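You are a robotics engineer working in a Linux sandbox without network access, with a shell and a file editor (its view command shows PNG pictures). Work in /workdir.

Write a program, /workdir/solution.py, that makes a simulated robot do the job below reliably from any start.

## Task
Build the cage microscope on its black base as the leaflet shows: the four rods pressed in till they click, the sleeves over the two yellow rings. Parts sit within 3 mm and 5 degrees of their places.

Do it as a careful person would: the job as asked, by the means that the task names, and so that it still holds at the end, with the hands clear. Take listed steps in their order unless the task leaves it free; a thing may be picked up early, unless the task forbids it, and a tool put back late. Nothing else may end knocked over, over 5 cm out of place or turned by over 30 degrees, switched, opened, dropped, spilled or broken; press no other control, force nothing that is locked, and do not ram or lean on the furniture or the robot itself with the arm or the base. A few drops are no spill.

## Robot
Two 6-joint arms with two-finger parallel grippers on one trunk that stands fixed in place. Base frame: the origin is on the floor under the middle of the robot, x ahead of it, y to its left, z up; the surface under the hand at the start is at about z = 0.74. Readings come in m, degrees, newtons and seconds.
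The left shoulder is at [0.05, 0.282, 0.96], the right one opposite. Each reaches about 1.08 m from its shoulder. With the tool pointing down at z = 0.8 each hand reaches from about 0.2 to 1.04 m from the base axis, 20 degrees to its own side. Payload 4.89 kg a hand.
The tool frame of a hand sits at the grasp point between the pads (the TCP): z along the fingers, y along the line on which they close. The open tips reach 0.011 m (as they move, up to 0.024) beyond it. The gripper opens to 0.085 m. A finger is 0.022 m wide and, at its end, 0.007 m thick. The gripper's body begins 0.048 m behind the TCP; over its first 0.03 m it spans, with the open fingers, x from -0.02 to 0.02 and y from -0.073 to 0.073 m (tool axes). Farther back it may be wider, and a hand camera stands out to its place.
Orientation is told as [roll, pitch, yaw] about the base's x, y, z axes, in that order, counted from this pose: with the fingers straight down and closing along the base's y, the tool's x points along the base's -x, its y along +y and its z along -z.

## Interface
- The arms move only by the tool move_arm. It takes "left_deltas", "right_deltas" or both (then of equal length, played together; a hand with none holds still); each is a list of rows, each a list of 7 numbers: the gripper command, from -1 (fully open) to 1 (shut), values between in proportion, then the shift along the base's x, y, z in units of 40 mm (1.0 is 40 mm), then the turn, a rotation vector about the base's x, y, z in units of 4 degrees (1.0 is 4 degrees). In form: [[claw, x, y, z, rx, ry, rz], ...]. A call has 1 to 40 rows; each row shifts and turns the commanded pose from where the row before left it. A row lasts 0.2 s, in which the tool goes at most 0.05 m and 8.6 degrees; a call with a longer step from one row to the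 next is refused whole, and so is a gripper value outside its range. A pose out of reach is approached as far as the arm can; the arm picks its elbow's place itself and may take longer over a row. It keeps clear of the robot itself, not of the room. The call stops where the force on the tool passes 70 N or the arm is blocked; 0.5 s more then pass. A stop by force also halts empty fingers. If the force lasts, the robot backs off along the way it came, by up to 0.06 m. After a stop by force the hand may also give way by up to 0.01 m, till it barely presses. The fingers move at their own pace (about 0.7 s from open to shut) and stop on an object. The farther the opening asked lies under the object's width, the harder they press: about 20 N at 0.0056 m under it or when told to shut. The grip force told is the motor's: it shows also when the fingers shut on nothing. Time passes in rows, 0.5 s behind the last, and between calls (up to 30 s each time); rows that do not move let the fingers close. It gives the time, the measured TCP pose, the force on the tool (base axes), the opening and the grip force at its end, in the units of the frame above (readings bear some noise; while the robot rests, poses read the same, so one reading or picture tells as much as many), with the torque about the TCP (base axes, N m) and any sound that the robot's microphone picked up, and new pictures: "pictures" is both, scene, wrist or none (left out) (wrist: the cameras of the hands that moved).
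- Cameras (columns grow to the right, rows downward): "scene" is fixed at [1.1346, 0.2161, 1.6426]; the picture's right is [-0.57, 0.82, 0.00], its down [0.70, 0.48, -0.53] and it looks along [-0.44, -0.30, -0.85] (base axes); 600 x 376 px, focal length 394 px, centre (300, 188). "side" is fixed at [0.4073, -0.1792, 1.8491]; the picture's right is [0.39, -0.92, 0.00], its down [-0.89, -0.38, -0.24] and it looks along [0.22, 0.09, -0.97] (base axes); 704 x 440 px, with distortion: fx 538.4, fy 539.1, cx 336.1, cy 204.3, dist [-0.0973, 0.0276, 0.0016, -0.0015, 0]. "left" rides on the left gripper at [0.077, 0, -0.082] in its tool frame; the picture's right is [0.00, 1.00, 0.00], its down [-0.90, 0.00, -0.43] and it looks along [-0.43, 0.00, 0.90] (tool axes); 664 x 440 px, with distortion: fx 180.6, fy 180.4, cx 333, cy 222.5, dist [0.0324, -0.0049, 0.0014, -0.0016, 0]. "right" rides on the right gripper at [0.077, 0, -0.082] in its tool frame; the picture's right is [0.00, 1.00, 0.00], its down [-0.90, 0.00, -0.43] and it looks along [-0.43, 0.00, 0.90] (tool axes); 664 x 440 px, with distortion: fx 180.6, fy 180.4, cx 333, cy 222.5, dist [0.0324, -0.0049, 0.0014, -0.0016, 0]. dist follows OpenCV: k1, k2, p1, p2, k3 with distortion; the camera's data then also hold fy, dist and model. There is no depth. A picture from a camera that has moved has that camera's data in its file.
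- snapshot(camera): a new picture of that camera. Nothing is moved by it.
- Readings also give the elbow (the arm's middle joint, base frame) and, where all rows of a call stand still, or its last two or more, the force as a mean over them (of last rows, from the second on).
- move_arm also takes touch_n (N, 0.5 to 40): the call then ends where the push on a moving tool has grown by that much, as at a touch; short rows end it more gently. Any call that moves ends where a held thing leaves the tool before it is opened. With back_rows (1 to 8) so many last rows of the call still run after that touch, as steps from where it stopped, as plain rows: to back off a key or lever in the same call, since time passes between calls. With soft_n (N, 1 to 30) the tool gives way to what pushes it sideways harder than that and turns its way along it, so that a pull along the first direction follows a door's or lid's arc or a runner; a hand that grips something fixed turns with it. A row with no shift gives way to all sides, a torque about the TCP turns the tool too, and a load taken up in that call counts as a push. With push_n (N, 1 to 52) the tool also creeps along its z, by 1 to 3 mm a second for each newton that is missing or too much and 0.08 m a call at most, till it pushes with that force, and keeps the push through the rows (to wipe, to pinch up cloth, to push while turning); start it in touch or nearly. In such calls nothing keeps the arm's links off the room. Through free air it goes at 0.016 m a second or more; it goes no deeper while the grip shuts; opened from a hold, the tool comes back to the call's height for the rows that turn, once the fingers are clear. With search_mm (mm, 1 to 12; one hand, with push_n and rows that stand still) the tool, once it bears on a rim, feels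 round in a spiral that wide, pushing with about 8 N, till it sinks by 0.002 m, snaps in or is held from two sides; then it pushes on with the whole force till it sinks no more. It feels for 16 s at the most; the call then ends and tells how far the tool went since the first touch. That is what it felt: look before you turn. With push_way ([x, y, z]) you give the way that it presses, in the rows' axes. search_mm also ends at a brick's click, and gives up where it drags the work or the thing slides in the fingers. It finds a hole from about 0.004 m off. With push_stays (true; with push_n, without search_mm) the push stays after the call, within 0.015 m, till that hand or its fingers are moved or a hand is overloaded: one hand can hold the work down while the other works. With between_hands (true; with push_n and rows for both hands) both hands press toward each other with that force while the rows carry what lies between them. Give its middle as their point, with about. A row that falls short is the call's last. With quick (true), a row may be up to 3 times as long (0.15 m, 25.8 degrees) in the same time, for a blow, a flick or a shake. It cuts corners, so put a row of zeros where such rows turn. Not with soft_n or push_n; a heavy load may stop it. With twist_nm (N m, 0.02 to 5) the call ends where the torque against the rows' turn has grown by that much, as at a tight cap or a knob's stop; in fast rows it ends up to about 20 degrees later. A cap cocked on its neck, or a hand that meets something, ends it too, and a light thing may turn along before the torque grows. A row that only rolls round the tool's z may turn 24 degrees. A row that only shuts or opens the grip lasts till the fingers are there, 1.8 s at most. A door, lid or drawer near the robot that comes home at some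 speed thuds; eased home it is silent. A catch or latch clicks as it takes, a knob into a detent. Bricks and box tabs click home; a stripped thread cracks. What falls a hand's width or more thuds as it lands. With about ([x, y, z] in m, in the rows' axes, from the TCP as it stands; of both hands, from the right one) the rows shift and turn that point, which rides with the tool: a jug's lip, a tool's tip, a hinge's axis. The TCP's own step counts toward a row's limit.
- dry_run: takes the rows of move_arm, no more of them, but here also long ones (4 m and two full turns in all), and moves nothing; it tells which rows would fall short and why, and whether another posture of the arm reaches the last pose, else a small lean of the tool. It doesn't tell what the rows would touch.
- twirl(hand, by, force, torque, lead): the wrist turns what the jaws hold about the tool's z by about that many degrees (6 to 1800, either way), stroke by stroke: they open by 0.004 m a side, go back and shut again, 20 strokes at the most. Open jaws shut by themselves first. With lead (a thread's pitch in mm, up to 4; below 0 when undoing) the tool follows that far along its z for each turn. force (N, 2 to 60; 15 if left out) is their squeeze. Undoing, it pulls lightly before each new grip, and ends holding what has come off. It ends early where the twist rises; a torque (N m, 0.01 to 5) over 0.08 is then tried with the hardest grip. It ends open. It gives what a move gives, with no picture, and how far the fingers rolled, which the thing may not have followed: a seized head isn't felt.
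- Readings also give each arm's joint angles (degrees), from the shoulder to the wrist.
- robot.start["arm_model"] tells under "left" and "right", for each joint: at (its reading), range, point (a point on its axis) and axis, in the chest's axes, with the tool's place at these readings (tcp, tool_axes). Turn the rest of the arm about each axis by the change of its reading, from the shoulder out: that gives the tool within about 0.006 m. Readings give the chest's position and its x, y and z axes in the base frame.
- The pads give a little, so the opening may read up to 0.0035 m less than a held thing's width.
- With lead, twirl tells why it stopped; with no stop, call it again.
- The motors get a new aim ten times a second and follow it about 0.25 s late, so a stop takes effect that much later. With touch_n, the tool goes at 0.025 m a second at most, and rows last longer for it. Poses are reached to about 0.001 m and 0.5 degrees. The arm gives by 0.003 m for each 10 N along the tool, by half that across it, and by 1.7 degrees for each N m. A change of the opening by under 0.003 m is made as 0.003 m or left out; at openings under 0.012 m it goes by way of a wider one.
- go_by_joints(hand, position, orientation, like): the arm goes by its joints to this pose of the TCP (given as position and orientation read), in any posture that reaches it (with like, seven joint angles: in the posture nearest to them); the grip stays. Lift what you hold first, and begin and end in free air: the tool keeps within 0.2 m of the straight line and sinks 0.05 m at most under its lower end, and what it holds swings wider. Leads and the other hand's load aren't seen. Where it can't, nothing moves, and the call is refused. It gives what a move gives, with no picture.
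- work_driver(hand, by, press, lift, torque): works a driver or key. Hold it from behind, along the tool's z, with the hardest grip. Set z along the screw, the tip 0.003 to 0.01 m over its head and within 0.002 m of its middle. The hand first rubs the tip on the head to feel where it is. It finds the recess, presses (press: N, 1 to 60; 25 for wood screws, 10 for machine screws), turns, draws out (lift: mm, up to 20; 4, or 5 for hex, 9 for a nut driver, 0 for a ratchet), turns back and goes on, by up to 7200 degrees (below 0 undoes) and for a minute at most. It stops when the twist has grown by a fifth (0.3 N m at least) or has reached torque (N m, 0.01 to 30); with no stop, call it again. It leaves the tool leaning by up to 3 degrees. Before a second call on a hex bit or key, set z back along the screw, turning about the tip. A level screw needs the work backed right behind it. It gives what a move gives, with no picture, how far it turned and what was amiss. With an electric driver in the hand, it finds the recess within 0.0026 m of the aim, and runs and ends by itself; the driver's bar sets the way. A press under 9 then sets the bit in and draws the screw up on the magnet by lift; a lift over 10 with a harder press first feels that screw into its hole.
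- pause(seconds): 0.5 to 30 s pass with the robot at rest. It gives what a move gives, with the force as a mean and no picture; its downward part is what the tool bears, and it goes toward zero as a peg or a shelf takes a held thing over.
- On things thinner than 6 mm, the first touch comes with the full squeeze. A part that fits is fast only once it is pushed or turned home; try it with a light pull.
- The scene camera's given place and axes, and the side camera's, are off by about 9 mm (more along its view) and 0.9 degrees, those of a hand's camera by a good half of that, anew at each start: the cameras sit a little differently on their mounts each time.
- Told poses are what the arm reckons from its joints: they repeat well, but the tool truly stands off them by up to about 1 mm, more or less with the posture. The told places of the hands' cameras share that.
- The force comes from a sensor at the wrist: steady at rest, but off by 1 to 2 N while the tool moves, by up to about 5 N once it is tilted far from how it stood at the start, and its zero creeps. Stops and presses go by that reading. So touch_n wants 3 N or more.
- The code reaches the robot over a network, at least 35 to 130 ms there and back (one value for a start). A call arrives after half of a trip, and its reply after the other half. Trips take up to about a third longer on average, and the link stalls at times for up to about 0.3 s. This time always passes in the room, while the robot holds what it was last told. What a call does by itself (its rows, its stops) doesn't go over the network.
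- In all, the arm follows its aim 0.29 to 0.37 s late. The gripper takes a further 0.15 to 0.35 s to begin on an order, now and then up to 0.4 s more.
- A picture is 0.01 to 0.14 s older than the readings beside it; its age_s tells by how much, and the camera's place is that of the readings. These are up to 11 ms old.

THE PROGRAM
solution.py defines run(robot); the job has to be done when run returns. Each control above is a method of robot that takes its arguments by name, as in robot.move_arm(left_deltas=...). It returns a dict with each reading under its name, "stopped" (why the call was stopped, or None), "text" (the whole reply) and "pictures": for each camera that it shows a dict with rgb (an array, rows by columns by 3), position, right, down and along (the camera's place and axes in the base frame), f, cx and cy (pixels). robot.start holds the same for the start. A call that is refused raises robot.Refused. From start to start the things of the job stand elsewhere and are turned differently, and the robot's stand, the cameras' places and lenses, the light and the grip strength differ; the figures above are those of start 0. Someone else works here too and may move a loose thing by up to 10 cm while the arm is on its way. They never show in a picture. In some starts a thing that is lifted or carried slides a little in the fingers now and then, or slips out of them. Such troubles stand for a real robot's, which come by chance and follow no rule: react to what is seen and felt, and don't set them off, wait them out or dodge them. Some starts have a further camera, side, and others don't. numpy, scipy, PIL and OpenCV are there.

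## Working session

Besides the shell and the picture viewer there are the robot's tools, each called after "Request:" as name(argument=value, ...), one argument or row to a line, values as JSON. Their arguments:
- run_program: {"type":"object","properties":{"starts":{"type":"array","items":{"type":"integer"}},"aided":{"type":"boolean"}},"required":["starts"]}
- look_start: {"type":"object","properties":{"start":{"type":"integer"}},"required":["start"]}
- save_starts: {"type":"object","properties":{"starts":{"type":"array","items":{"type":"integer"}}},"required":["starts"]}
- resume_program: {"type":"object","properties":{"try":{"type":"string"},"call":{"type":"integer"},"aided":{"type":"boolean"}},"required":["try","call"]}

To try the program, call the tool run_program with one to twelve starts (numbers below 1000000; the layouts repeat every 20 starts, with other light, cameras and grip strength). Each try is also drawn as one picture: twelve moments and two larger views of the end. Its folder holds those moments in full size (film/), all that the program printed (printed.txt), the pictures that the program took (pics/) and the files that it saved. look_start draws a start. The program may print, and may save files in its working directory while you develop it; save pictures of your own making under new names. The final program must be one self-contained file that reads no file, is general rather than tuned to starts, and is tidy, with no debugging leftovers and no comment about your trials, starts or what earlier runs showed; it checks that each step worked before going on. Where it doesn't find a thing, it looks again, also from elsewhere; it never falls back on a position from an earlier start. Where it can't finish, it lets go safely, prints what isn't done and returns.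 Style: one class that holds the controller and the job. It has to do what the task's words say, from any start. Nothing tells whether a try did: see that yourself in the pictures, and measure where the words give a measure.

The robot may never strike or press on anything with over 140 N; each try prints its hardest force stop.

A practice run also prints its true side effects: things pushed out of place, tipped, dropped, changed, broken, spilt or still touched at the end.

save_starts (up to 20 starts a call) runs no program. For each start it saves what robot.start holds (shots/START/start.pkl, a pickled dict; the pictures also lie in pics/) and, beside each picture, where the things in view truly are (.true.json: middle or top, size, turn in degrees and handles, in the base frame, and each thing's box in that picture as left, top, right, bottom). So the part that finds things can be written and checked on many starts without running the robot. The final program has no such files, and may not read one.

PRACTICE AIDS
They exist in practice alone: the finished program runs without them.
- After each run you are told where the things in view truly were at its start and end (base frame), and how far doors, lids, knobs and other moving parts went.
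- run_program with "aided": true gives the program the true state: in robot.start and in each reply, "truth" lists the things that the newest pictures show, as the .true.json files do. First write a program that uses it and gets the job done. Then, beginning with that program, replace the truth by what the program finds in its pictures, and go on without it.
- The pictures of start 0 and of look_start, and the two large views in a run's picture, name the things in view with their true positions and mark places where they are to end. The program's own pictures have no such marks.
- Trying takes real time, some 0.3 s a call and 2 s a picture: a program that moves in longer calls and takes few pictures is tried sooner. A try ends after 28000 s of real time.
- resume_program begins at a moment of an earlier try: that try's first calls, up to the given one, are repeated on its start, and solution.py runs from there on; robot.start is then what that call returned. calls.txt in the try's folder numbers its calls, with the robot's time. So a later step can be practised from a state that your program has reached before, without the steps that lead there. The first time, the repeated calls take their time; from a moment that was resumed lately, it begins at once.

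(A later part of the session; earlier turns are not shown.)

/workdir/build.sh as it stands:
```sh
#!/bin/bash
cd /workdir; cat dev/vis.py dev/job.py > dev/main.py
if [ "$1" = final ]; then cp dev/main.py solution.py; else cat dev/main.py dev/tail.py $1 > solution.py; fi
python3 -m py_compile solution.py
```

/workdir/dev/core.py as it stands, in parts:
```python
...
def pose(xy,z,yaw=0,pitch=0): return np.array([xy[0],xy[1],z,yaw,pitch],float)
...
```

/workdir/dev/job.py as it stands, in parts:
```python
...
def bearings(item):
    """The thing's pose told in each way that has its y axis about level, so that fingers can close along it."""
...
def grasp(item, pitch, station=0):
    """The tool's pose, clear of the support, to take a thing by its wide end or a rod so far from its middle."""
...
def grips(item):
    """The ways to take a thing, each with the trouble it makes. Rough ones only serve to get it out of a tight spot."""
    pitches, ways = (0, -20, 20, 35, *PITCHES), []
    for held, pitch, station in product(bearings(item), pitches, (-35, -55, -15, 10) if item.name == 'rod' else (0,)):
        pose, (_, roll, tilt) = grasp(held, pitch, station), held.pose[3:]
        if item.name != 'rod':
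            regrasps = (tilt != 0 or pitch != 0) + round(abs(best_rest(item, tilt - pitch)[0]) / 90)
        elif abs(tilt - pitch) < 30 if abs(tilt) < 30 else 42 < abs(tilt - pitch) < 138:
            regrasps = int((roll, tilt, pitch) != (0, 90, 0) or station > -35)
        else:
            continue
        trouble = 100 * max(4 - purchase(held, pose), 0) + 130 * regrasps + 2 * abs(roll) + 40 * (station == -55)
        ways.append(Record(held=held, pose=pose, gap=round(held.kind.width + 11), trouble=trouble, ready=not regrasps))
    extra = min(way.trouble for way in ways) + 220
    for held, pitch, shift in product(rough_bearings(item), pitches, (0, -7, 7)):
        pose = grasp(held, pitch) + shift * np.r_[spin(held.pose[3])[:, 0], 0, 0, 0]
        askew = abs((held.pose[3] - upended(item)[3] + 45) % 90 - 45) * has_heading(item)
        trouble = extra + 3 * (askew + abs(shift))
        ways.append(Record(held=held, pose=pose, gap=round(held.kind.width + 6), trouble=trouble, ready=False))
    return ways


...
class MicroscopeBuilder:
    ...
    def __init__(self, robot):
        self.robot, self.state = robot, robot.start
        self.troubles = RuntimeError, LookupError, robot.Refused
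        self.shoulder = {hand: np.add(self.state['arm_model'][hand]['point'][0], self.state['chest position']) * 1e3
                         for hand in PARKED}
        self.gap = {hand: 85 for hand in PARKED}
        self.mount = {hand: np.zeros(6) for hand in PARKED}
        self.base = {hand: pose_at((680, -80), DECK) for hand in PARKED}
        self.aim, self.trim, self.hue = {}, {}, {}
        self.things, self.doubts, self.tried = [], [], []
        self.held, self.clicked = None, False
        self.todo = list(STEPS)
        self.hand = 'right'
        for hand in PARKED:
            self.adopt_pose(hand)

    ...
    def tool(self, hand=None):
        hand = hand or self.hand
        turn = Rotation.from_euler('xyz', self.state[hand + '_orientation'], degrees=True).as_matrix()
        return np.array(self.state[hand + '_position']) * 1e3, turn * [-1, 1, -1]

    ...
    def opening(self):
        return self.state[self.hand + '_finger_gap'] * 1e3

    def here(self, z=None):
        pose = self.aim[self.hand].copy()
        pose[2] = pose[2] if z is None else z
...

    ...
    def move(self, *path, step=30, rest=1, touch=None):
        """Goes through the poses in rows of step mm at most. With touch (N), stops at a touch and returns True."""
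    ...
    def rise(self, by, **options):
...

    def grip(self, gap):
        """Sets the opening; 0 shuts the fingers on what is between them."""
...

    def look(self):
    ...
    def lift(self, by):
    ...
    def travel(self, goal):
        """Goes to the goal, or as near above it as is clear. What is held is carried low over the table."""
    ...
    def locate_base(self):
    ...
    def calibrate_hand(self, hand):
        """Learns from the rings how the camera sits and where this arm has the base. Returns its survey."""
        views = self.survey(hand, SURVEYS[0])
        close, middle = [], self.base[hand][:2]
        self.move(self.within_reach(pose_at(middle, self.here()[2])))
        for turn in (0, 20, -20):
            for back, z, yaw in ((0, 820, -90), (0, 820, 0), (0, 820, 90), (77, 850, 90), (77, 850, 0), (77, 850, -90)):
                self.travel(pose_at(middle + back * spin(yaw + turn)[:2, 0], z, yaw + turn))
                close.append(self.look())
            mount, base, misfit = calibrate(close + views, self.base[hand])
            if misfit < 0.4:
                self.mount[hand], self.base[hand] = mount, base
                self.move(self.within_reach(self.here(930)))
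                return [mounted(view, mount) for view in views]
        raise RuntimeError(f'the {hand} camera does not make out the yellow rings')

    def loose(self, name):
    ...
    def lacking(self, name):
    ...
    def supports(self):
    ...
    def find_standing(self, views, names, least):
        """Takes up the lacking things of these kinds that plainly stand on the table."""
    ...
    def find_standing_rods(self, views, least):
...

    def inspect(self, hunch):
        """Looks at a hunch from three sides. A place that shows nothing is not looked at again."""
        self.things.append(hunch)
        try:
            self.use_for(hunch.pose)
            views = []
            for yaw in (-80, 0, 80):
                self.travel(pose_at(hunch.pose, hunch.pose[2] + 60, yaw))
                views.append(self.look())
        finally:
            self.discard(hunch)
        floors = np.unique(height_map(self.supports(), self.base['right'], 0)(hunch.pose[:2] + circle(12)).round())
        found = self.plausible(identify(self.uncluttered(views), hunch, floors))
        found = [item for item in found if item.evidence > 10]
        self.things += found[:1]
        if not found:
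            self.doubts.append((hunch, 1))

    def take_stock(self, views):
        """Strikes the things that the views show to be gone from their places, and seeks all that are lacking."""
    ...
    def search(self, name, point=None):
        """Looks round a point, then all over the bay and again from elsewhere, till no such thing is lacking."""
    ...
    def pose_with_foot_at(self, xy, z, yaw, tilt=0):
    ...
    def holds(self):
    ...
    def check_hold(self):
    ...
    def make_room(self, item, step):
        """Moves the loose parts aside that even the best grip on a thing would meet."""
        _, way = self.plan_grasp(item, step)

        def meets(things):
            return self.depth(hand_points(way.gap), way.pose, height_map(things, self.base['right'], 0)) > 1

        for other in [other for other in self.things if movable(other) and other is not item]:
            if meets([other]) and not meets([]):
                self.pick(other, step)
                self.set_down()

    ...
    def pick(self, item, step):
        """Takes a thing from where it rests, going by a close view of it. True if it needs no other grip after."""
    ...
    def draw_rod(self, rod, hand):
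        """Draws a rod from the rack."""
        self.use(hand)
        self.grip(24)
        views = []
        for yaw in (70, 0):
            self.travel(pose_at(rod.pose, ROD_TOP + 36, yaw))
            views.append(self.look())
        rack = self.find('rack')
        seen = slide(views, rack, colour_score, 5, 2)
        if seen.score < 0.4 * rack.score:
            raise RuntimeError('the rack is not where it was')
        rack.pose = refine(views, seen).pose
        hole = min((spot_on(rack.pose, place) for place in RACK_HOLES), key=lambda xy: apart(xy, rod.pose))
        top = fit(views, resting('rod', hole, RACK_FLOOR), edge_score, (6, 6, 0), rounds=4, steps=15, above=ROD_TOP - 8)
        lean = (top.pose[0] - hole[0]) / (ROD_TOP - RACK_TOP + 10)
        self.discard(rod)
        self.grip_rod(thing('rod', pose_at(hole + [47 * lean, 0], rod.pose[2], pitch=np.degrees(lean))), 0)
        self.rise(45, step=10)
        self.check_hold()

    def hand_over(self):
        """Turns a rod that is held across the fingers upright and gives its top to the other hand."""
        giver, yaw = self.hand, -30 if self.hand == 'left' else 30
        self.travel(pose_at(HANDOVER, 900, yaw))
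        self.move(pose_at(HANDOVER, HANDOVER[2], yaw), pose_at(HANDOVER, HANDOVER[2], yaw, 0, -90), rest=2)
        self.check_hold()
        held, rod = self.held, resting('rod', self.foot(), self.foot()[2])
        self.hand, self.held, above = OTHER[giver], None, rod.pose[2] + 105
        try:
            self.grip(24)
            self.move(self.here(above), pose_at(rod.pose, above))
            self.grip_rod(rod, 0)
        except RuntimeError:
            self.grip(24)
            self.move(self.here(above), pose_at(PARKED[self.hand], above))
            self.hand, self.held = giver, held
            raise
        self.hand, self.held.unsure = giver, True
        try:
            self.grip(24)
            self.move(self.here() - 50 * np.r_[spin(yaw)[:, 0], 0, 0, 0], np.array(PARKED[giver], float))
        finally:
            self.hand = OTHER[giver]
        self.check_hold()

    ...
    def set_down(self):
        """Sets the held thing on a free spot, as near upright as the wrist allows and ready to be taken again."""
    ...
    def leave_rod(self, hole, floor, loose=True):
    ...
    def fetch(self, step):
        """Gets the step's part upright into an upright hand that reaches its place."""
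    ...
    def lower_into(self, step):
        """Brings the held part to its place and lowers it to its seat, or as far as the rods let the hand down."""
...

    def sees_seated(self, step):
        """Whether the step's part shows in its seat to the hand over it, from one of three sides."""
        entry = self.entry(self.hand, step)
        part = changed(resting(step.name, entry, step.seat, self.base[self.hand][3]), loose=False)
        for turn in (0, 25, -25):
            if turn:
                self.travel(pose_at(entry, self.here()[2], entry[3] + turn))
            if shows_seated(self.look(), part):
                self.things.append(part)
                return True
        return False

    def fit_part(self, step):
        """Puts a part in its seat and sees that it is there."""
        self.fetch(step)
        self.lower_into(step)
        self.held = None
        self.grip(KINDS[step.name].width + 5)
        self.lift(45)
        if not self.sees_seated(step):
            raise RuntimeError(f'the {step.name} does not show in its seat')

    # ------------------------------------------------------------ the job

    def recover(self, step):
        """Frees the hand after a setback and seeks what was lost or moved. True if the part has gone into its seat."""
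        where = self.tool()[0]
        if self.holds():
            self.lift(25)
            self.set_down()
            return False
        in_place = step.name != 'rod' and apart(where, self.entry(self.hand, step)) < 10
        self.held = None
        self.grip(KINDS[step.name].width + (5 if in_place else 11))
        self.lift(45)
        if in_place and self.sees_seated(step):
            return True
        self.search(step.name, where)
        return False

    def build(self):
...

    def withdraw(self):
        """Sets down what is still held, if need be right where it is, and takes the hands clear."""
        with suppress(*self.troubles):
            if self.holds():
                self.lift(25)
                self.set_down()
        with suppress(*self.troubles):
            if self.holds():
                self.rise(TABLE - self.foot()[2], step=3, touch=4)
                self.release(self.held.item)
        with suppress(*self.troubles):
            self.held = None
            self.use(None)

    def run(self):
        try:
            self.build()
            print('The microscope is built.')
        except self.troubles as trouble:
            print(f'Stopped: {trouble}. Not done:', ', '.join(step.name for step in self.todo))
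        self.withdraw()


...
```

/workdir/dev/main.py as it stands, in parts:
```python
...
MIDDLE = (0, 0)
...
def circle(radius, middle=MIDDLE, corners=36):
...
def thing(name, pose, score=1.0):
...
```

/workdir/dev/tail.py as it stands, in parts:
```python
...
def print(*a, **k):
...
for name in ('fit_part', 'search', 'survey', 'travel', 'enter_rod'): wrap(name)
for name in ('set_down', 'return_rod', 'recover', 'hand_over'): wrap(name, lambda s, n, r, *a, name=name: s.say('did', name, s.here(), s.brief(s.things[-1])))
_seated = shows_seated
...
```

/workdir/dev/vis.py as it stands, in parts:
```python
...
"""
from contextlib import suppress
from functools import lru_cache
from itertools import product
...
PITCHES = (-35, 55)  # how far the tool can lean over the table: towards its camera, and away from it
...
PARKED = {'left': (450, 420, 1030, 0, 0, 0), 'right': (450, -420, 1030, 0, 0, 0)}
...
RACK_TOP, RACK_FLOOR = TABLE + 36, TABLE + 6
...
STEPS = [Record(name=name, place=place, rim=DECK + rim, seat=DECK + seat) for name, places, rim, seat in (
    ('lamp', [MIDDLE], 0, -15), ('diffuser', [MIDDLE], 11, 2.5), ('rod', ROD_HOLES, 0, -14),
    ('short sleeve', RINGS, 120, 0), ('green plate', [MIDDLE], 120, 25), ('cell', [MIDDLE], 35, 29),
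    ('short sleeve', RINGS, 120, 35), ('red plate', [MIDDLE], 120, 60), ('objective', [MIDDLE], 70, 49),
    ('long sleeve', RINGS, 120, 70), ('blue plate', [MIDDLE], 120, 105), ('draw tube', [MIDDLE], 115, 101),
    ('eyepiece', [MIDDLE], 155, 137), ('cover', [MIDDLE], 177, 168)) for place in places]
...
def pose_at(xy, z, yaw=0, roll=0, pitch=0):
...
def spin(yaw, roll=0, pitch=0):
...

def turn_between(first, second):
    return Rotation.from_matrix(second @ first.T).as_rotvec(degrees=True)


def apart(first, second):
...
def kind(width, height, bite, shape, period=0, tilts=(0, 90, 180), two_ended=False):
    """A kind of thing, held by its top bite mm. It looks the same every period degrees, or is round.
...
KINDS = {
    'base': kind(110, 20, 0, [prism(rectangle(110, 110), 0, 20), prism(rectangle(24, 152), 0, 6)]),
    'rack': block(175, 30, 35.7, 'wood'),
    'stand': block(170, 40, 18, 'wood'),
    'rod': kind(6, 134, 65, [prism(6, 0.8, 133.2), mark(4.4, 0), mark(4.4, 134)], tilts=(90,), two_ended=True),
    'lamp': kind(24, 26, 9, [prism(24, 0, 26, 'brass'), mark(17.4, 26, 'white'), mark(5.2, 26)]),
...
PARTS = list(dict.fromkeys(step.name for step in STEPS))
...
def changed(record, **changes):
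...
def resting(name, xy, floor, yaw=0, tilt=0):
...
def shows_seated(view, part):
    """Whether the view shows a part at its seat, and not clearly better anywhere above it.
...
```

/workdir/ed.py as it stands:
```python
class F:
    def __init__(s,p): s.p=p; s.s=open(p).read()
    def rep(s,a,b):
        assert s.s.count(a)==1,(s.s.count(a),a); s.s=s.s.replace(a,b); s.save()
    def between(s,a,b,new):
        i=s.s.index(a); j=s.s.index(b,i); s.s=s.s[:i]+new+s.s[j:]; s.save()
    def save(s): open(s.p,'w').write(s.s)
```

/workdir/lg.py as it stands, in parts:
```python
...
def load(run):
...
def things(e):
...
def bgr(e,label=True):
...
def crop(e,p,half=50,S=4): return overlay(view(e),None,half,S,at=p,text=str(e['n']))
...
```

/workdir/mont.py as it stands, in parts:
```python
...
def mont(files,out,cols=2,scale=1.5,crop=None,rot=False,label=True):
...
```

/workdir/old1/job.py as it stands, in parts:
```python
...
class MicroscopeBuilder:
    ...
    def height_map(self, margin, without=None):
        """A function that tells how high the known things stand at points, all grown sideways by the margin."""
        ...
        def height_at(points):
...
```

```bash
cd /workdir && export OMP_NUM_THREADS=1 OPENBLAS_NUM_THREADS=1 && python3 - <<'E'
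from lg import *
L=load('033_start68')
es=[e for e in L if 430<=e['n']<=446]
print([(e['n'],e['tag'][-1:]) for e in es]); print([t for t in es[0]['truth'] if 'cell' in t['name']])
mont([crop(e,(708,-18,800),45,4) for e in es[:6]],'v/a.png',3,1)
E
grep -h "held thing left" -B1 runs/029_*/dbg.txt runs/032_*/dbg.txt runs/033_*/dbg.txt | grep "\] at \[" | cut -c1-110 | wc -l
```

```text
[(432, ['recover']), (434, ['recover']), (436, ['recover']), (439, ['search']), (441, ['search']), (443, ['search'])]
[{'name': 'specimen cell', 'centre': [0.703, -0.015, 0.802], 'size': [0.027, 0.027, 0.015], 'yaw': -65.0, 'tilt': 180, 'foot_top_z': [0.795, 0.81]}]
26
```

View /workdir/v/a.png

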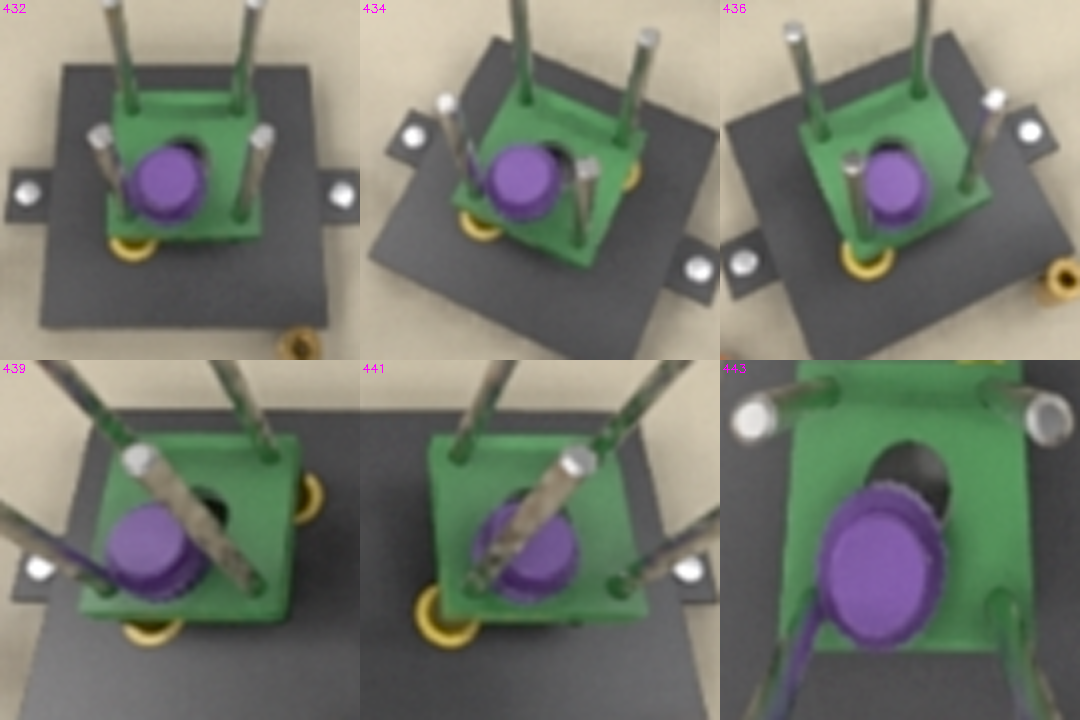

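```bash
cd /workdir && python3 - <<'E'
import glob,re,numpy as np
for f in sorted(glob.glob('runs/029_*/dbg.txt')+glob.glob('runs/03[23]_*/dbg.txt')):
    Ls=open(f).read().splitlines(); base=None; last=None
    for k,l in enumerate(Ls):
        m=re.search(r'cal \[.*\] \[(.*)\]',l)
        if m: base=np.array(m[1].split(),float)[:2]
        m=re.search(r't(\d+) \w\] (picked\s+(?:ROUGH )?([a-z ]+?) \[|drew (rod))',l)
        if m: last=(m[3] or m[4],int(m[1]))
        if 'Setback' in l and ('left the tool' in l or 'left the fingers' in l or 'missed' in l):
            at=[x for x in Ls[max(k-3,0):k] if '] at [' in x]
            if 'missed' in l or not at: 
                if 'missed' not in l: print(f[5:16],l[:80],last)
                continue
            m=re.search(r't(\d+) \w\] at \[(.*?)\] (\[.*?\])',at[-1]); p=np.array(m[2].split(),float)
            print(f[5:16],l.split(']')[0].split()[-1],last[0] if 'pick' not in m[3] else '(lift)','dist',round(np.linalg.norm(p[:2]-base)),'z',round(p[2]),m[3].replace("'",''))
E
```

```text
029_start46 s15 long sleeve dist 223 z 904 [fit_part, set_down, travel]
029_start49 s18 eyepiece dist 80 z 881 [fit_part, travel]
029_start53 s8 green plate dist 182 z 784 [fit_part, travel]
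029_start53 s15 long sleeve dist 191 z 805 [fit_part, travel]
029_start53 s18 eyepiece dist 77 z 866 [fit_part, travel]
032_start55 s2 rod dist 196 z 911 [enter_rod, travel]
032_start55 s4 rod dist 166 z 910 [enter_rod, travel]
032_start55 s16 blue plate dist 282 z 809 [fit_part, travel]
032_start56 s4 rod dist 70 z 910 [enter_rod, travel]
032_start56 s12 (lift) dist 385 z 783 [fit_part, pick]
032_start56 s12 (lift) dist 384 z 783 [fit_part, pick]
032_start58 s2 rod dist 158 z 911 [enter_rod, travel]
032_start58 s15 long sleeve dist 209 z 804 [fit_part, travel]
032_start60 s16 (lift) dist 142 z 782 [fit_part, pick]
032_start61 s2 rod dist 57 z 910 [enter_rod, travel]
032_start61 s2 rod dist 181 z 839 [hand_over, travel]
032_start61 s12 red plate dist 150 z 782 [recover, set_down, travel]
032_start61 s16 blue plate dist 127 z 809 [fit_part, travel]
032_start63 s4 rod dist 155 z 911 [enter_rod, travel]
032_start63 [471 s8] Setback: the green plate has left the fingers. ('green plate', 609)
032_start64 s12 red plate dist 95 z 843 [fit_part, travel]
033_start63 s11 short sleeve dist 132 z 795 [fit_part, travel]
033_start63 s14 long sleeve dist 61 z 908 [fit_part, travel]
033_start68 s1 (lift) dist 357 z 786 [fit_part, pick]
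033_start68 s4 (lift) dist 329 z 817 [pick]
033_start68 s9 cell dist 2 z 917 [fit_part, travel]
033_start69 s12 (lift) dist 134 z 782 [fit_part, pick]
033_start73 s18 (lift) dist 147 z 805 [fit_part, pick]
033_start73 s19 cover dist 118 z 862 [fit_part, travel]
033_start74 s8 green plate dist 0 z 922 [fit_part, travel]
```

```bash
cd /workdir && cp dev/job.py dev/job_v2e.py && cp dev/vis.py dev/vis_v2e.py && python3 - <<'E'
from ed import F
j=F('dev/job.py')
j.rep('''        self.rise(45, step=10)
        self.check_hold()
''','''        self.rise(70, step=12)
        self.check_hold()
        over = self.here()
        if self.move(over - [0, 10, 0, 0, 0, 0], step=5, touch=4):
            self.move(over)
            self.rise(-70, step=3, touch=4)
            self.leave_rod(hole, RACK_FLOOR)
            raise RuntimeError('the rod has slid back into the rack')
''')
j.rep('''"""Draws a rod from the rack."""''','''"""Draws a rod from the rack, and feels sideways whether it has come clear."""''')
j.rep('''        """Moves the loose parts aside that even the best grip on a thing would meet."""''','''        """Moves the loose parts aside that lie on a thing, or that even the best grip on it would meet."""''')
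j.rep('''            if meets([other]) and not meets([]):
''','''            on_top = apart(other.pose, item.pose) < item.kind.width / 2 and other.pose[2] > item.pose[2]
            if on_top or meets([other]) and not meets([]):
''')
j.between('''    def sees_seated(self, step):''','''    def withdraw(self):''','''    def sees_seated(self, step):
        """Whether the step's part shows in its seat to the hand over it, from one of three sides."""
        entry = self.entry(self.hand, step)
        part = changed(resting(step.name, entry, step.seat, self.base[self.hand][3]), loose=False)
        for turn in (0, 25, -25):
            if turn:
                self.travel(pose_at(entry, self.here()[2], entry[3] + turn))
            if shows_seated(self.look(), part):
                self.things.append(part)
                return True
        return False

    def fit_part(self, step):
        """Puts a part in its seat and sees that it is there."""
        self.fetch(step)
        self.lower_into(step)
        self.held = None
        self.grip(KINDS[step.name].width + 5)
        self.lift(45)
        if not self.sees_seated(step):
            raise RuntimeError(f'the {step.name} does not show in its seat')

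    def take_off_plate(self, step):
        """Lifts the plate fitted last off the rods, and so the step's part that lies on it out of the cage."""
        former = STEPS[-len(self.todo) - 1]
        plate = next(item for item in self.things if item.name == former.name)
        self.pick(changed(plate, score=0.5), former)
        self.things = [item for item in self.things if item.name not in (former.name, step.name)]
        self.todo.insert(0, former)
        self.set_down()
        self.search(step.name, self.here())

    # ------------------------------------------------------------ the job

    def tick_off(self):
        self.todo.pop(0)
        self.doubts, self.tried = [], []

    def recover(self, step):
        """Frees the hand after a setback, and seeks what has been lost or moved. A part may have fallen into place."""
        where, middle = self.tool()[0], self.base['right']
        if self.holds():
            self.lift(25)
            return self.set_down()
        in_place = step.name != 'rod' and apart(where, self.entry(self.hand, step)) < 10
        self.held = None
        self.grip(KINDS[step.name].width + (5 if in_place else 11))
        self.lift(45)
        if in_place and self.sees_seated(step):
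            return self.tick_off()
        self.search(step.name, where)
        caged = apart(where, middle) < 50 and all(apart(item.pose, middle) < 30 for item in self.loose(step.name))
        if caged and step.name in ('cell', 'objective'):
            self.take_off_plate(step)

    def prepare(self):
        """Finds the base, sets both cameras right by it and finds all the parts."""
        self.locate_base()
        views = self.calibrate_hand('right') + self.calibrate_hand('left')
        self.find_standing(views, ('rack', 'stand'), 0.5)
        self.find_standing_rods(views, 0.15)
        self.find_standing(views, [name for name in PARTS if name != 'rod'], 0.56)
        self.take_stock(views)

    def build(self):
        """Works through the leaflet's steps, and gives up on one after twelve setbacks."""
        setbacks, upset = Counter(), False
        while self.todo:
            step, number = self.todo[0], len(self.todo)
            if setbacks[number] == 12:
                raise RuntimeError(f'the {step.name} could not be fitted')
            try:
                if upset:
                    self.recover(step)
                else:
                    (self.fit_rod if step.name == 'rod' else self.fit_part)(step)
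                    self.tick_off()
                upset = False
            except RuntimeError as setback:
                print(f'Setback: {setback}.')
                setbacks[number] += 1
                upset = True

''')
j.rep('''            self.build()
''','''            self.prepare()
            self.build()
''')
v=F('dev/vis.py')
v.rep("from contextlib import suppress\n","from collections import Counter\nfrom contextlib import suppress\n")
E
./build.sh; cat dev/x_drop.py; awk 'length>120 {print FILENAME":"FNR": "$0}' dev/vis.py dev/job.py
```

```text
class Dropper(Debug):
    CHANCE = 0.3
    def __init__(self, robot):
        super().__init__(robot)
        self.rng = np.random.default_rng(int(robot.start['pictures']['scene']['rgb'].sum()))
        self.plan = [self.rng.random() < self.CHANCE for _ in STEPS]
    def play(self, rows, **o):
        k = 20 - len(self.todo)
        if self.todo and self.plan[k] and self.held and self.tag[-1:] == ['travel'] and len(rows) > 4:
            self.plan[k] = False
            cut = int(self.rng.integers(0, len(rows) - 2)); self.n += 1
            gap = min(self.opening() + 8, 85)
            out = [[1 if i < cut else 1 - 2 * gap / 85, *map(float, row / [40, 40, 40, 4, 4, 4])] for i, row in enumerate(rows[:cut + 4])]
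            self.state = self.robot.move_arm(**{self.hand + '_deltas': out}, pictures='none')
            self.gap[self.hand] = round(gap); self.adopt_pose(self.hand)
            self.state = self.robot.pause(seconds=0.5)
            raise RuntimeError(f'DROP {self.held.item.name} at {(self.foot() - self.base[self.hand][:3] + [0, 0, 20]).round()}')
        return super().play(rows, **o)
Debug = Dropper
```

```bash
cd /workdir && ls dev; cat dev/x_res*.py 2>/dev/null | head -40; sed -n '426,437p' runs/033_start68/calls.txt
```

```text
__pycache__
core.py
job.py
job_v2a.py
job_v2b.py
job_v2c.py
job_v2d.py
job_v2e.py
main.py
tail.py
vis.py
vis_v2a.py
vis_v2b.py
vis_v2c.py
vis_v2d.py
vis_v2e.py
x_drop.py
x_move.py
x_rods.py
426 895.3 s move_arm
427 896.8 s move_arm
428 898.1 s move_arm
429 901.5 s move_arm
430 903.1 s move_arm
431 904.8 s move_arm
432 904.9 s snapshot
433 907.1 s move_arm
434 907.1 s snapshot
435 910.1 s move_arm
436 910.2 s snapshot
437 912.1 s move_arm
```

```bash
cd /workdir && export OMP_NUM_THREADS=1 OPENBLAS_NUM_THREADS=1 && cat > mkres.py <<'E'
"""mkres.py RUN N [upset] -> dev/x_resume.py : state of the logged view N (resume at call N-1)"""
from lg import *
L=load(sys.argv[1]); e=[x for x in L if x['n']==int(sys.argv[2])][0]
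hue={x['hand']:x['hue'].tolist() for x in L}
ls=lambda d:{k:np.asarray(v).tolist() for k,v in d.items()}
S=dict(hue=hue,hand=e['hand'],step=e['step'],things=[(n,p.tolist(),bool(l),float(s)) for n,p,_,l,s in e['things']],**{k:ls(v) for k,v in e['memo'].items()})
st=pickle.load(open('shots/0/start.pkl','rb'))
model={h:{'point':[np.asarray(st['arm_model'][h]['point'][0]).tolist()]} for h in ('left','right')}
open('dev/x_resume.py','w').write(f'''
S = {S!r}
class Resumed(Debug):
    def __init__(self, robot):
        robot.start.setdefault('arm_model', {model!r})
        super().__init__(robot)
        for k in ('aim', 'trim', 'mount', 'base', 'hue'): setattr(self, k, {{h: np.array(v) for h, v in S[k].items()}})
        self.gap, self.hand, self.todo, self.n = S['gap'], S['hand'], STEPS[S['step']:], {int(sys.argv[2])-1}
        self.things = [changed(thing(n, p, s), loose=l) for n, p, l, s in S['things']]
    def prepare(self):
        if {len(sys.argv)>3}:
            try: self.recover(self.todo[0])
            except RuntimeError as e: print('Setback:', e); self.recover(self.todo[0])
Debug = Resumed
''')
E
python3 mkres.py 033_start68 432 upset && python3 - <<'E'
from ed import F
t=F('dev/tail.py')
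t.rep("('set_down', 'return_rod', 'recover', 'hand_over')","('set_down', 'return_rod', 'recover', 'hand_over', 'take_off_plate')")
E
./build.sh dev/x_resume.py
```

```text
(no output)
```

Request:
resume_program(
  try="033_start68",
  call=431,
  aided=true,
)

```text
start 68: the program ran to its end; ended at 1191 s after 118 calls; force stops 1, the hardest at 90 N; side effects: none; picture: runs/034_start68/film.png
truly, at the start (base frame, m): lamp puck middle [0.752, -0.258, 0.753], turned 56.0 degrees; opal diffuser middle [0.644, -0.369, 0.745], turned -128.0 degrees; short cage sleeve middle [0.547, 0.047, 0.752], turned 152.0 degrees; short cage sleeve middle [0.616, -0.016, 0.752], turned -175.0 degrees; green cage plate middle [0.802, 0.099, 0.745], turned -14.0 degrees; short cage sleeve middle [0.615, -0.085, 0.752], turned 154.0 degrees; short cage sleeve middle [0.824, 0.248, 0.752], turned 29.0 degrees; red cage plate middle [0.603, 0.169, 0.745], turned 112.0 degrees; long cage sleeve middle [0.813, 0.325, 0.757], turned -175.0 degrees; long cage sleeve middle [0.652, -0.062, 0.757], turned 177.0 degrees; blue cage plate middle [0.744, 0.418, 0.745], turned -5.0 degrees; specimen cell middle [0.566, -0.089, 0.747], turned 54.0 degrees; cage objective middle [0.601, -0.157, 0.756], turned -86.0 degrees; draw tube middle [0.595, 0.069, 0.767], turned 90.0 degrees; cage eyepiece middle [0.538, -0.162, 0.76], turned -172.0 degrees; eyepiece cover middle [0.674, 0.081, 0.746], turned 107.0 degrees
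truly, at the end (base frame, m): lamp puck middle [0.715, -0.02, 0.758], turned 55.0 degrees; opal diffuser middle [0.715, -0.02, 0.768], turned -126.0 degrees; short cage sleeve middle [0.547, 0.047, 0.752], turned 152.0 degrees; short cage sleeve middle [0.735, -0.04, 0.772], turned 151.0 degrees; green cage plate middle [0.715, -0.021, 0.79], turned 0.0 degrees; short cage sleeve middle [0.695, 0.0, 0.772], turned 112.0 degrees; short cage sleeve middle [0.824, 0.248, 0.752], turned 29.0 degrees; red cage plate middle [0.603, 0.169, 0.745], turned 112.0 degrees; long cage sleeve middle [0.813, 0.325, 0.757], turned -175.0 degrees; long cage sleeve middle [0.652, -0.062, 0.757], turned 177.0 degrees; blue cage plate middle [0.744, 0.418, 0.745], turned -5.0 degrees; specimen cell middle [0.705, -0.014, 0.802], turned -68.0 degrees; cage objective middle [0.601, -0.157, 0.756], turned -86.0 degrees; draw tube middle [0.595, 0.069, 0.767], turned 90.0 degrees; cage eyepiece middle [0.538, -0.162, 0.76], turned -172.0 degrees; eyepiece cover middle [0.674, 0.081, 0.746], turned 107.0 degrees
[492 s9] Setback: stopped in row 3 (right hand): the held thing left the tool; the commanded pose is now the measured one
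Stopped: stopped in row 3 (right hand): the held thing left the tool; the commanded pose is now the measured o cell, short sleeve, short sleeve, red plate, objective, long sleeve, long sleeve, blue plate, draw tube, eyepi
cpu 37
```

```bash
cd /workdir && export OMP_NUM_THREADS=1 OPENBLAS_NUM_THREADS=1 && cut -c1-220 runs/034_start68/dbg.txt; python3 - <<'E'
from lg import *
L=load('034_start68')
es=[e for e in L if 'pick' in e['tag']]
print([(e['n'],e['memo']['aim'][e['hand']]) for e in es])
mont([bgr(e) for e in es[:2]],'v/a.png',2,1)
E
```

```text
[433 t906 r] NOT seated cell
[435 t909 r] NOT seated cell
[437 t912 r] NOT seated cell
[444 t921 r] stock {'cell': 1}
[463 t965 r] stock {'cell': 1}
[485 t1020 r] stock {'cell': 1}
[492 t1045 r] at [713.8 -36.3 824.6 -74.5  -0.5  54.9] ['recover', 'take_off_plate', 'pick'] [-5.6 -4.   1.5] 42.8 []
[492 s9] Setback: stopped in row 3 (right hand): the held thing left the tool; the commanded pose is now the measured one
[494 t1049 r] heard: pop
[501 t1063 r] stock {'cell': 1}
[519 t1105 r] stock {'cell': 1}
[541 t1160 r] stock {'cell': 1}
[548 t1185 r] at [712.6 -35.8 823.9 -75.7  -0.4  54.9] ['recover', 'take_off_plate', 'pick'] [-8.8 -4.7 -0.7] 41.6 []
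Stopped: stopped in row 3 (right hand): the held thing left the tool; the commanded pose is now the measured one. Not done: cell, short sleeve, short sleeve, red plate, objective, long sleeve, long sleeve, blue plate, dr
[549 t1191 r] heard: pop
cpu 37
[(488, array([718.1, -34.5, 907.5, -75. ,   0. ,  55. ])), (544, array([718.1, -34.5, 907.5, -75. ,   0. ,  55. ]))]
```

View /workdir/v/a.png

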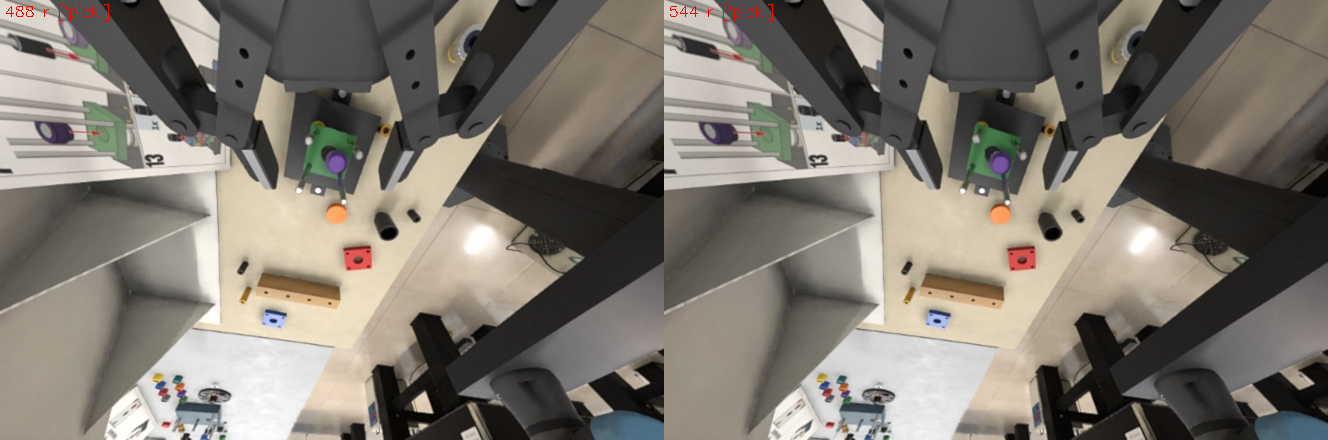

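```bash
cd /workdir && python3 - <<'E'
from ed import F
j=F('dev/job.py')
j.rep('''    pitches, ways = (0, -20, 20, 35, *PITCHES), []
''','''    if not item.loose:  # a plate on the rods, which only leave its edge free
        return [Record(held=held, pose=drawn_back(grasp(held, PITCHES[1]), 12), gap=63, trouble=0, ready=False)
                for held in bearings(item)]
    pitches, ways = (0, -20, 20, 35, *PITCHES), []
''')
j.rep('''        pose = grasp(held, pitch) + shift * np.r_[spin(held.pose[3])[:, 0], 0, 0, 0]
''','''        pose = drawn_back(grasp(held, pitch), shift)
''')
j.rep("self.move(self.here() - 50 * np.r_[spin(yaw)[:, 0], 0, 0, 0], np.array(PARKED[giver], float))","self.move(drawn_back(self.here(), -50), np.array(PARKED[giver], float))")
j.s=j.s.replace('drawn_back','advanced'); j.save()
v=F('dev/vis.py')
v.rep('''def turn_between(''','''def advanced(pose, by):
    """The pose shifted on the level, the way of its yaw."""
    return pose + by * np.r_[spin(pose[3])[:, 0], 0, 0, 0]


def turn_between(''')
j.rep('''        self.grip(KINDS[step.name].width + (5 if in_place else 11))
''','''        if not self.gap[self.hand]:
            self.grip(max(self.opening(), KINDS[step.name].width) + (5 if in_place else 11))
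''')
j.rep("self.travel(pose_at(middle + back * spin(yaw + turn)[:2, 0], z, yaw + turn))","self.travel(advanced(pose_at(middle, z, yaw + turn), back))")
E
./build.sh dev/x_resume.py
```

```text
(no output)
```

Request:
resume_program(
  try="033_start68",
  call=431,
  aided=true,
)

```text
start 68: the program ran to its end; ended at 1610 s after 333 calls; force stops 0; side effects: none; picture: runs/035_start68/film.png
truly, at the start (base frame, m): lamp puck middle [0.752, -0.258, 0.753], turned 56.0 degrees; opal diffuser middle [0.644, -0.369, 0.745], turned -128.0 degrees; short cage sleeve middle [0.547, 0.047, 0.752], turned 152.0 degrees; short cage sleeve middle [0.616, -0.016, 0.752], turned -175.0 degrees; green cage plate middle [0.802, 0.099, 0.745], turned -14.0 degrees; short cage sleeve middle [0.615, -0.085, 0.752], turned 154.0 degrees; short cage sleeve middle [0.824, 0.248, 0.752], turned 29.0 degrees; red cage plate middle [0.603, 0.169, 0.745], turned 112.0 degrees; long cage sleeve middle [0.813, 0.325, 0.757], turned -175.0 degrees; long cage sleeve middle [0.652, -0.062, 0.757], turned 177.0 degrees; blue cage plate middle [0.744, 0.418, 0.745], turned -5.0 degrees; specimen cell middle [0.566, -0.089, 0.747], turned 54.0 degrees; cage objective middle [0.601, -0.157, 0.756], turned -86.0 degrees; draw tube middle [0.595, 0.069, 0.767], turned 90.0 degrees; cage eyepiece middle [0.538, -0.162, 0.76], turned -172.0 degrees; eyepiece cover middle [0.674, 0.081, 0.746], turned 107.0 degrees
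truly, at the end (base frame, m): opal diffuser middle [0.715, -0.02, 0.768], turned -126.0 degrees; short cage sleeve middle [0.735, -0.04, 0.807], turned 102.0 degrees; short cage sleeve middle [0.735, -0.04, 0.772], turned 150.0 degrees; green cage plate middle [0.715, -0.02, 0.79], turned 90.0 degrees; short cage sleeve middle [0.695, 0.0, 0.772], turned 111.0 degrees; short cage sleeve middle [0.695, -0.001, 0.807], turned -12.0 degrees; red cage plate middle [0.715, -0.02, 0.825], turned 90.0 degrees; long cage sleeve middle [0.695, -0.001, 0.847], turned 96.0 degrees; long cage sleeve middle [0.735, -0.041, 0.847], turned 132.0 degrees; blue cage plate middle [0.715, -0.02, 0.87], turned 0.0 degrees; specimen cell middle [0.715, -0.02, 0.796], turned -58.0 degrees; cage objective middle [0.715, -0.02, 0.825], turned -86.0 degrees; draw tube middle [0.715, -0.02, 0.888], turned 90.0 degrees; cage eyepiece middle [0.715, -0.02, 0.917], turned -173.0 degrees; eyepiece cover middle [0.715, -0.02, 0.934], turned 170.0 degrees; cage rod middle [0.735, -0.04, 0.813], turned -135.0 degrees
[667 s15] Setback: stopped in row 7 (left hand): the held thing left the tool; the commanded pose is now the measured on
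The microscope is built.
cpu 38
```

```bash
cd /workdir && grep -v "stock\|down\|in after [0-3] " runs/035_start68/dbg.txt | cut -c1-200 | head -30; sed -n 1,200p runs/033_start74/dbg.txt | grep -A12 "s8\] Setback" | grep -v stock | cut -c1-200
```

```text
[433 t906 r] NOT seated cell
[435 t909 r] NOT seated cell
[437 t912 r] NOT seated cell
[492 t1043 r] picked  green plate [714.8 -20.6 790.  -89.2   0.    0. ] [-89.2   0.   55. ] [-6.1 -0.  30.1] 54.0
[510 t1082 r] inspect cell [555.4 -45.1 757.5   0.    0.  180. ] s0.82 e0 -> cell [555.1 -45.1 757.5   0.    0.  180. ] s0.65 e26
[510 t1082 r] did take_off_plate [555.4 -45.1 817.5  80.    0.    0. ] cell [555.1 -45.1 757.5   0.    0.  180. ] s0.65 e26
[510 t1082 r] did recover [555.4 -45.1 817.5  80.    0.    0. ] cell [555.1 -45.1 757.5   0.    0.  180. ] s0.65 e26
[517 t1100 r] picked  cell [554.2 -45.2 757.5   0.    0.  180. ] [  0.   0. -35.] [-0.7  0.  15.6] 26.8
[529 t1126 r] picked  green plate [564.8 -40.1 745.  -30.3   0.    0. ] [-30.3   0.    0. ] [ 0.4 -0.  22. ] 54.0
[545 t1157 r] picked  cell [ 625.6 -100.6  753.4  -30.1    0.   -90. ] [-30.1   0.  -35. ] [-10.6   0.   25.3] 26.8
[557 t1186 r] picked  cell [565.3 -71.  747.5   0.    0.    0. ] [0. 0. 0.] [ 0.2  0.  34.4] 26.4
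[572 t1217 l] picked  short sleeve [546.   46.8 752.5   0.    0.    0. ] [0. 0. 0.] [ 0.5  0.  34.3] 14.1
[588 t1252 l] picked  short sleeve [823.4 247.6 752.5   0.    0.    0. ] [0. 0. 0.] [ 0.1  0.  33.8] 14.1
[604 t1286 l] picked  red plate [602.5 169.4 745.   22.3   0.    0. ] [22.3  0.   0. ] [-0.5 -0.  22.1] 54.0
[621 t1324 r] picked  objective [ 601.2 -157.   756.5    0.     0.     0. ] [0. 0. 0.] [-0.4 -0.  45.8] 26.8
[637 t1352 r] picked  long sleeve [652.6 -62.4 757.5   0.    0.    0. ] [  0.   0. -20.] [ 9.5 -0.  42.5] 14.1
[649 t1372 r] picked  long sleeve [575.  -60.1 757.5   0.    0.    0. ] [0. 0. 0.] [ 0.2  0.  44.7] 14.1
[666 t1409 l] picked  long sleeve [812.4 324.7 757.5   0.    0.    0. ] [0. 0. 0.] [-0.3 -0.  44.1] 14.1
[667 t1411 l] at [782.5 242.8 832.  -11.4   0.4  -0.1] ['fit_part', 'travel'] [-1.7  0.7 -0.1] 0.0 []
[667 t1411 l] at lower_into stopped in row 7 (left hand): the held thing left the tool; the commanded pose is now the measured one [782.5 242.8 832.  -11.4   0.4  -0.1] False
[667 s15] Setback: stopped in row 7 (left hand): the held thing left the tool; the commanded pose is now the measured one.
[682 t1437 l] inspect long sleeve [801.6 292.1 757.5   0.    0.    0. ] s0.73 e0 -> long sleeve [801.8 292.3 757.5   0.    0.    0. ] s0.59 e54
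[682 t1437 l] did recover [801.6 292.1 817.5  80.    0.    0. ] long sleeve [801.8 292.3 757.5   0.    0.    0. ] s0.59 e54
[689 t1451 l] picked  long sleeve [801.6 292.3 757.5  15.    0.    0. ] [15.  0.  0.] [ 0.3  0.  44.7] 14.1
[705 t1487 l] picked  blue plate [742.9 417.8 745.   -5.2   0.    0. ] [-5.2  0.   0. ] [ 0.1  0.  22.4] 54.0
[720 t1515 l] picked  draw tube [595.   68.7 767.    0.    0.    0. ] [0. 0. 0.] [-0.2  0.  56.2] 30.0
[738 t1552 r] picked  eyepiece [ 537.4 -162.5  760.     0.     0.     0. ] [0. 0. 0.] [-0.8 -0.  44.7] 28.9
[755 t1588 l] picked  cover [673.5  81.2 746.  -60.    0.    0. ] [-60.   0.   0.] [-0.3  0.  25.5] 34.8
The microscope is built.
cpu 38
[222 s8] Setback: stopped in row 16 (left hand): the held thing left the tool; the commanded pose is now the measured one.
[225 t541 l] NOT seated green plate
[227 t544 l] NOT seated green plate
[229 t546 l] NOT seated green plate
[241 t570 l] heard: thud
[242 t570 l] inspect green plate [660.1 -51.3 765.    0.4   0.    0. ] s0.26 e0 -> decoy
[266 t621 r] inspect green plate [ 595.  -122.8  745.    51.6    0.     0. ] s0.91 e0 -> green plate [ 595.5 -121.9  745.    52.     0.     0. ] s0.87 e169
[272 t647 r] inspect eyepiece [554.9 -93.5 760.    0.    0.    0. ] s0.88 e0 -> eyepiece [555.8 -94.1 760.    0.    0.    0. ] s0.78 e75
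[272 t647 r] did recover [554.9 -93.5 820.   80.    0.    0. ] eyepiece [555.8 -94.1 760.    0.    0.    0. ] s0.78 e75
[279 t666 r] picked  green plate [ 595.3 -121.8  745.   -37.8    0.     0. ] [-37.8   0.   55. ] [-12.4  -0.   20.8] 54.0
[284 t679 r] did set_down [500.1 -11.2 830.2  60.    0.   55. ] green plate [495.1 -19.8 745.   60.    0.    0. ] s0.70 e0
```

```bash
cd /workdir && export OMP_NUM_THREADS=1 OPENBLAS_NUM_THREADS=1 && python3 - <<'E'
from lg import *
L=load('033_start74')
es=[e for e in L if 225<=e['n']<=242]
for e in es: print(e['n'],e['tag'][-1:],e['memo']['aim'][e['hand']],[(t['centre'],t['yaw'],t['tilt']) for t in e['truth'] if 'green' in t['name']])
mont([crop(e,(665,-20,870),90,2) for e in es[:6]],'v/a.png',3,1)
E
```

```text
225 ['recover'] [663.9 -20.7 966.7  -0.   -0.1  -0.1] [([0.663, -0.02, 0.885], 91.0, 0)]
227 ['recover'] [664.2 -20.4 966.7  25.    0.    0. ] [([0.663, -0.02, 0.885], 91.0, 0)]
229 ['recover'] [664.2 -20.4 966.7 -25.    0.    0. ] [([0.663, -0.02, 0.885], 91.0, 0)]
232 ['search'] [670.9 -90.7 903.    0.    0.    0. ] [([0.663, -0.02, 0.885], 91.0, 0)]
234 ['search'] [670.9  49.3 903.    0.    0.    0. ] [([0.663, -0.02, 0.885], 91.0, 0)]
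236 ['search'] [770.9 -20.7 903.    0.    0.    0. ] [([0.663, -0.02, 0.885], 91.0, 0)]
238 ['inspect'] [660.1 -51.3 868.1 -80.    0.    0. ] [([0.663, -0.02, 0.885], 91.0, 0)]
240 ['inspect'] [660.1 -51.3 902.2   0.    0.    0. ] [([0.663, -0.02, 0.885], 92.0, 0)]
242 ['inspect'] [660.1 -51.3 863.9  80.    0.    0. ] [([0.595, -0.122, 0.745], -128.0, 180)]
```

View /workdir/v/a.png

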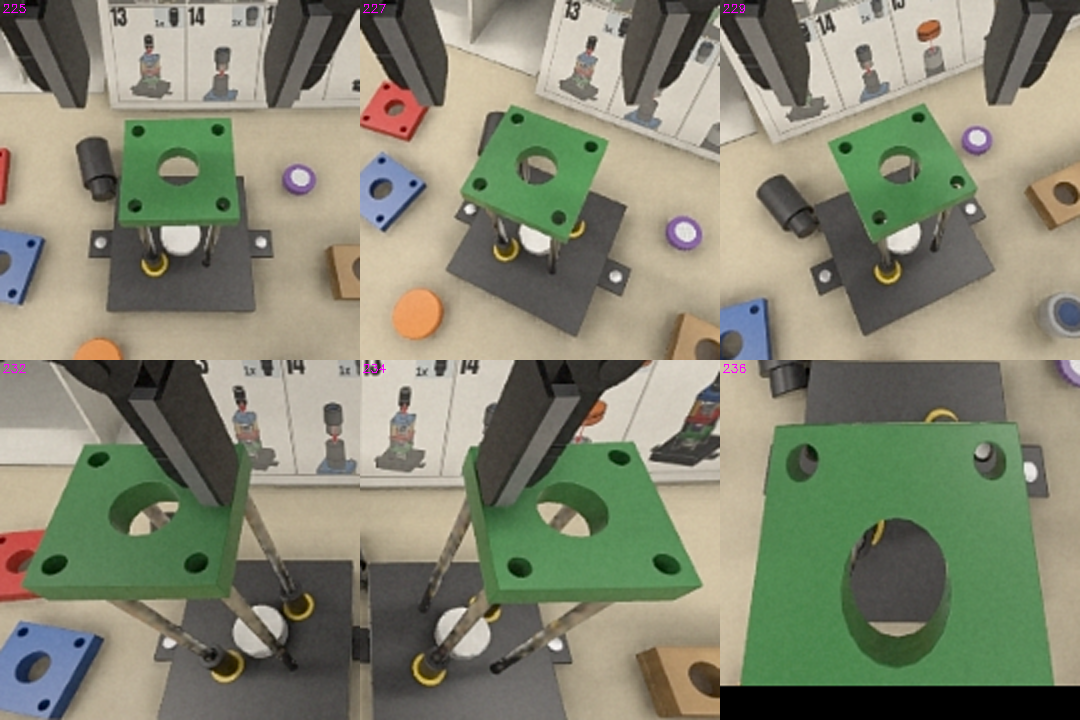

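```bash
cd /workdir && python3 - <<'E'
from ed import F
j=F('dev/job.py')
j.rep('''    def inspect(self, hunch):
        """Looks at a hunch from three sides. A place that shows nothing is not looked at again."""''','''    def inspect(self, hunch, floors=None):
        """Looks at a hunch from three sides. A place that shows nothing is not looked at again."""''')
j.rep('''        floors = np.unique(height_map(self.supports(), self.base['right'], 0)(hunch.pose[:2] + circle(12)).round())
''','''        height_at = height_map(self.supports(), self.base['right'], 0)
        floors = floors or np.unique(height_at(hunch.pose[:2] + circle(12)).round())
''')
j.between('''    def recover(self, step):''','''    def prepare(self):''','''    def recover(self, step):
        """Frees the hand after a setback, and seeks what has been lost or moved.

        A part that is lost over the base may have fallen into its seat, onto the rim of that, or into the cage.
        """
        if self.holds():
            self.lift(25)
            return self.set_down()
        where, entry = self.tool()[0], self.entry(self.hand, step)
        in_place = step.name != 'rod' and apart(where, entry) < 10
        over_middle = step.place == MIDDLE and apart(where, entry) < 45
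        self.held = None
        if not self.gap[self.hand]:
            self.grip(max(self.opening(), KINDS[step.name].width) + (5 if in_place else 11))
        self.lift(45)
        if in_place and self.sees_seated(step):
            return self.tick_off()
        if over_middle and self.lacking(step.name):
            self.inspect(resting(step.name, entry, step.rim, entry[3]), [step.rim])
        if not over_middle or self.lacking(step.name):
            self.search(step.name, where)
        if over_middle and step.name in ('cell', 'objective'):
            if all(apart(item.pose, entry) < 30 for item in self.loose(step.name)):
                self.take_off_plate(step)

''')
E
cat > dev/x_over.py <<'E'

class Dropper(Debug):
    def __init__(self, robot):
        super().__init__(robot)
        self.rng = np.random.default_rng(int(robot.start['pictures']['scene']['rgb'].sum()))
        self.plan = [self.rng.random() < (0.65 if s.place == MIDDLE else 0.2) for s in STEPS]
    def lower_into(self, step):
        k = 20 - len(self.todo)
        if self.plan[k]:
            self.plan[k] = False
            entry = self.entry(self.hand, step); off = self.rng.normal(0, 1, 2) * self.rng.choice([1, 3, 6])
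            self.travel(self.pose_with_foot_at(entry[:2] + off, step.rim + 20, entry[3]))
            self.check_hold()
            self.grip(self.opening() + 8); self.n += 1
            self.state = self.robot.pause(seconds=0.5)
            raise RuntimeError(f'DROP {step.name} off {off}')
        return super().lower_into(step)
Debug = Dropper
E
./build.sh dev/x_over.py
```

```text
(no output)
```

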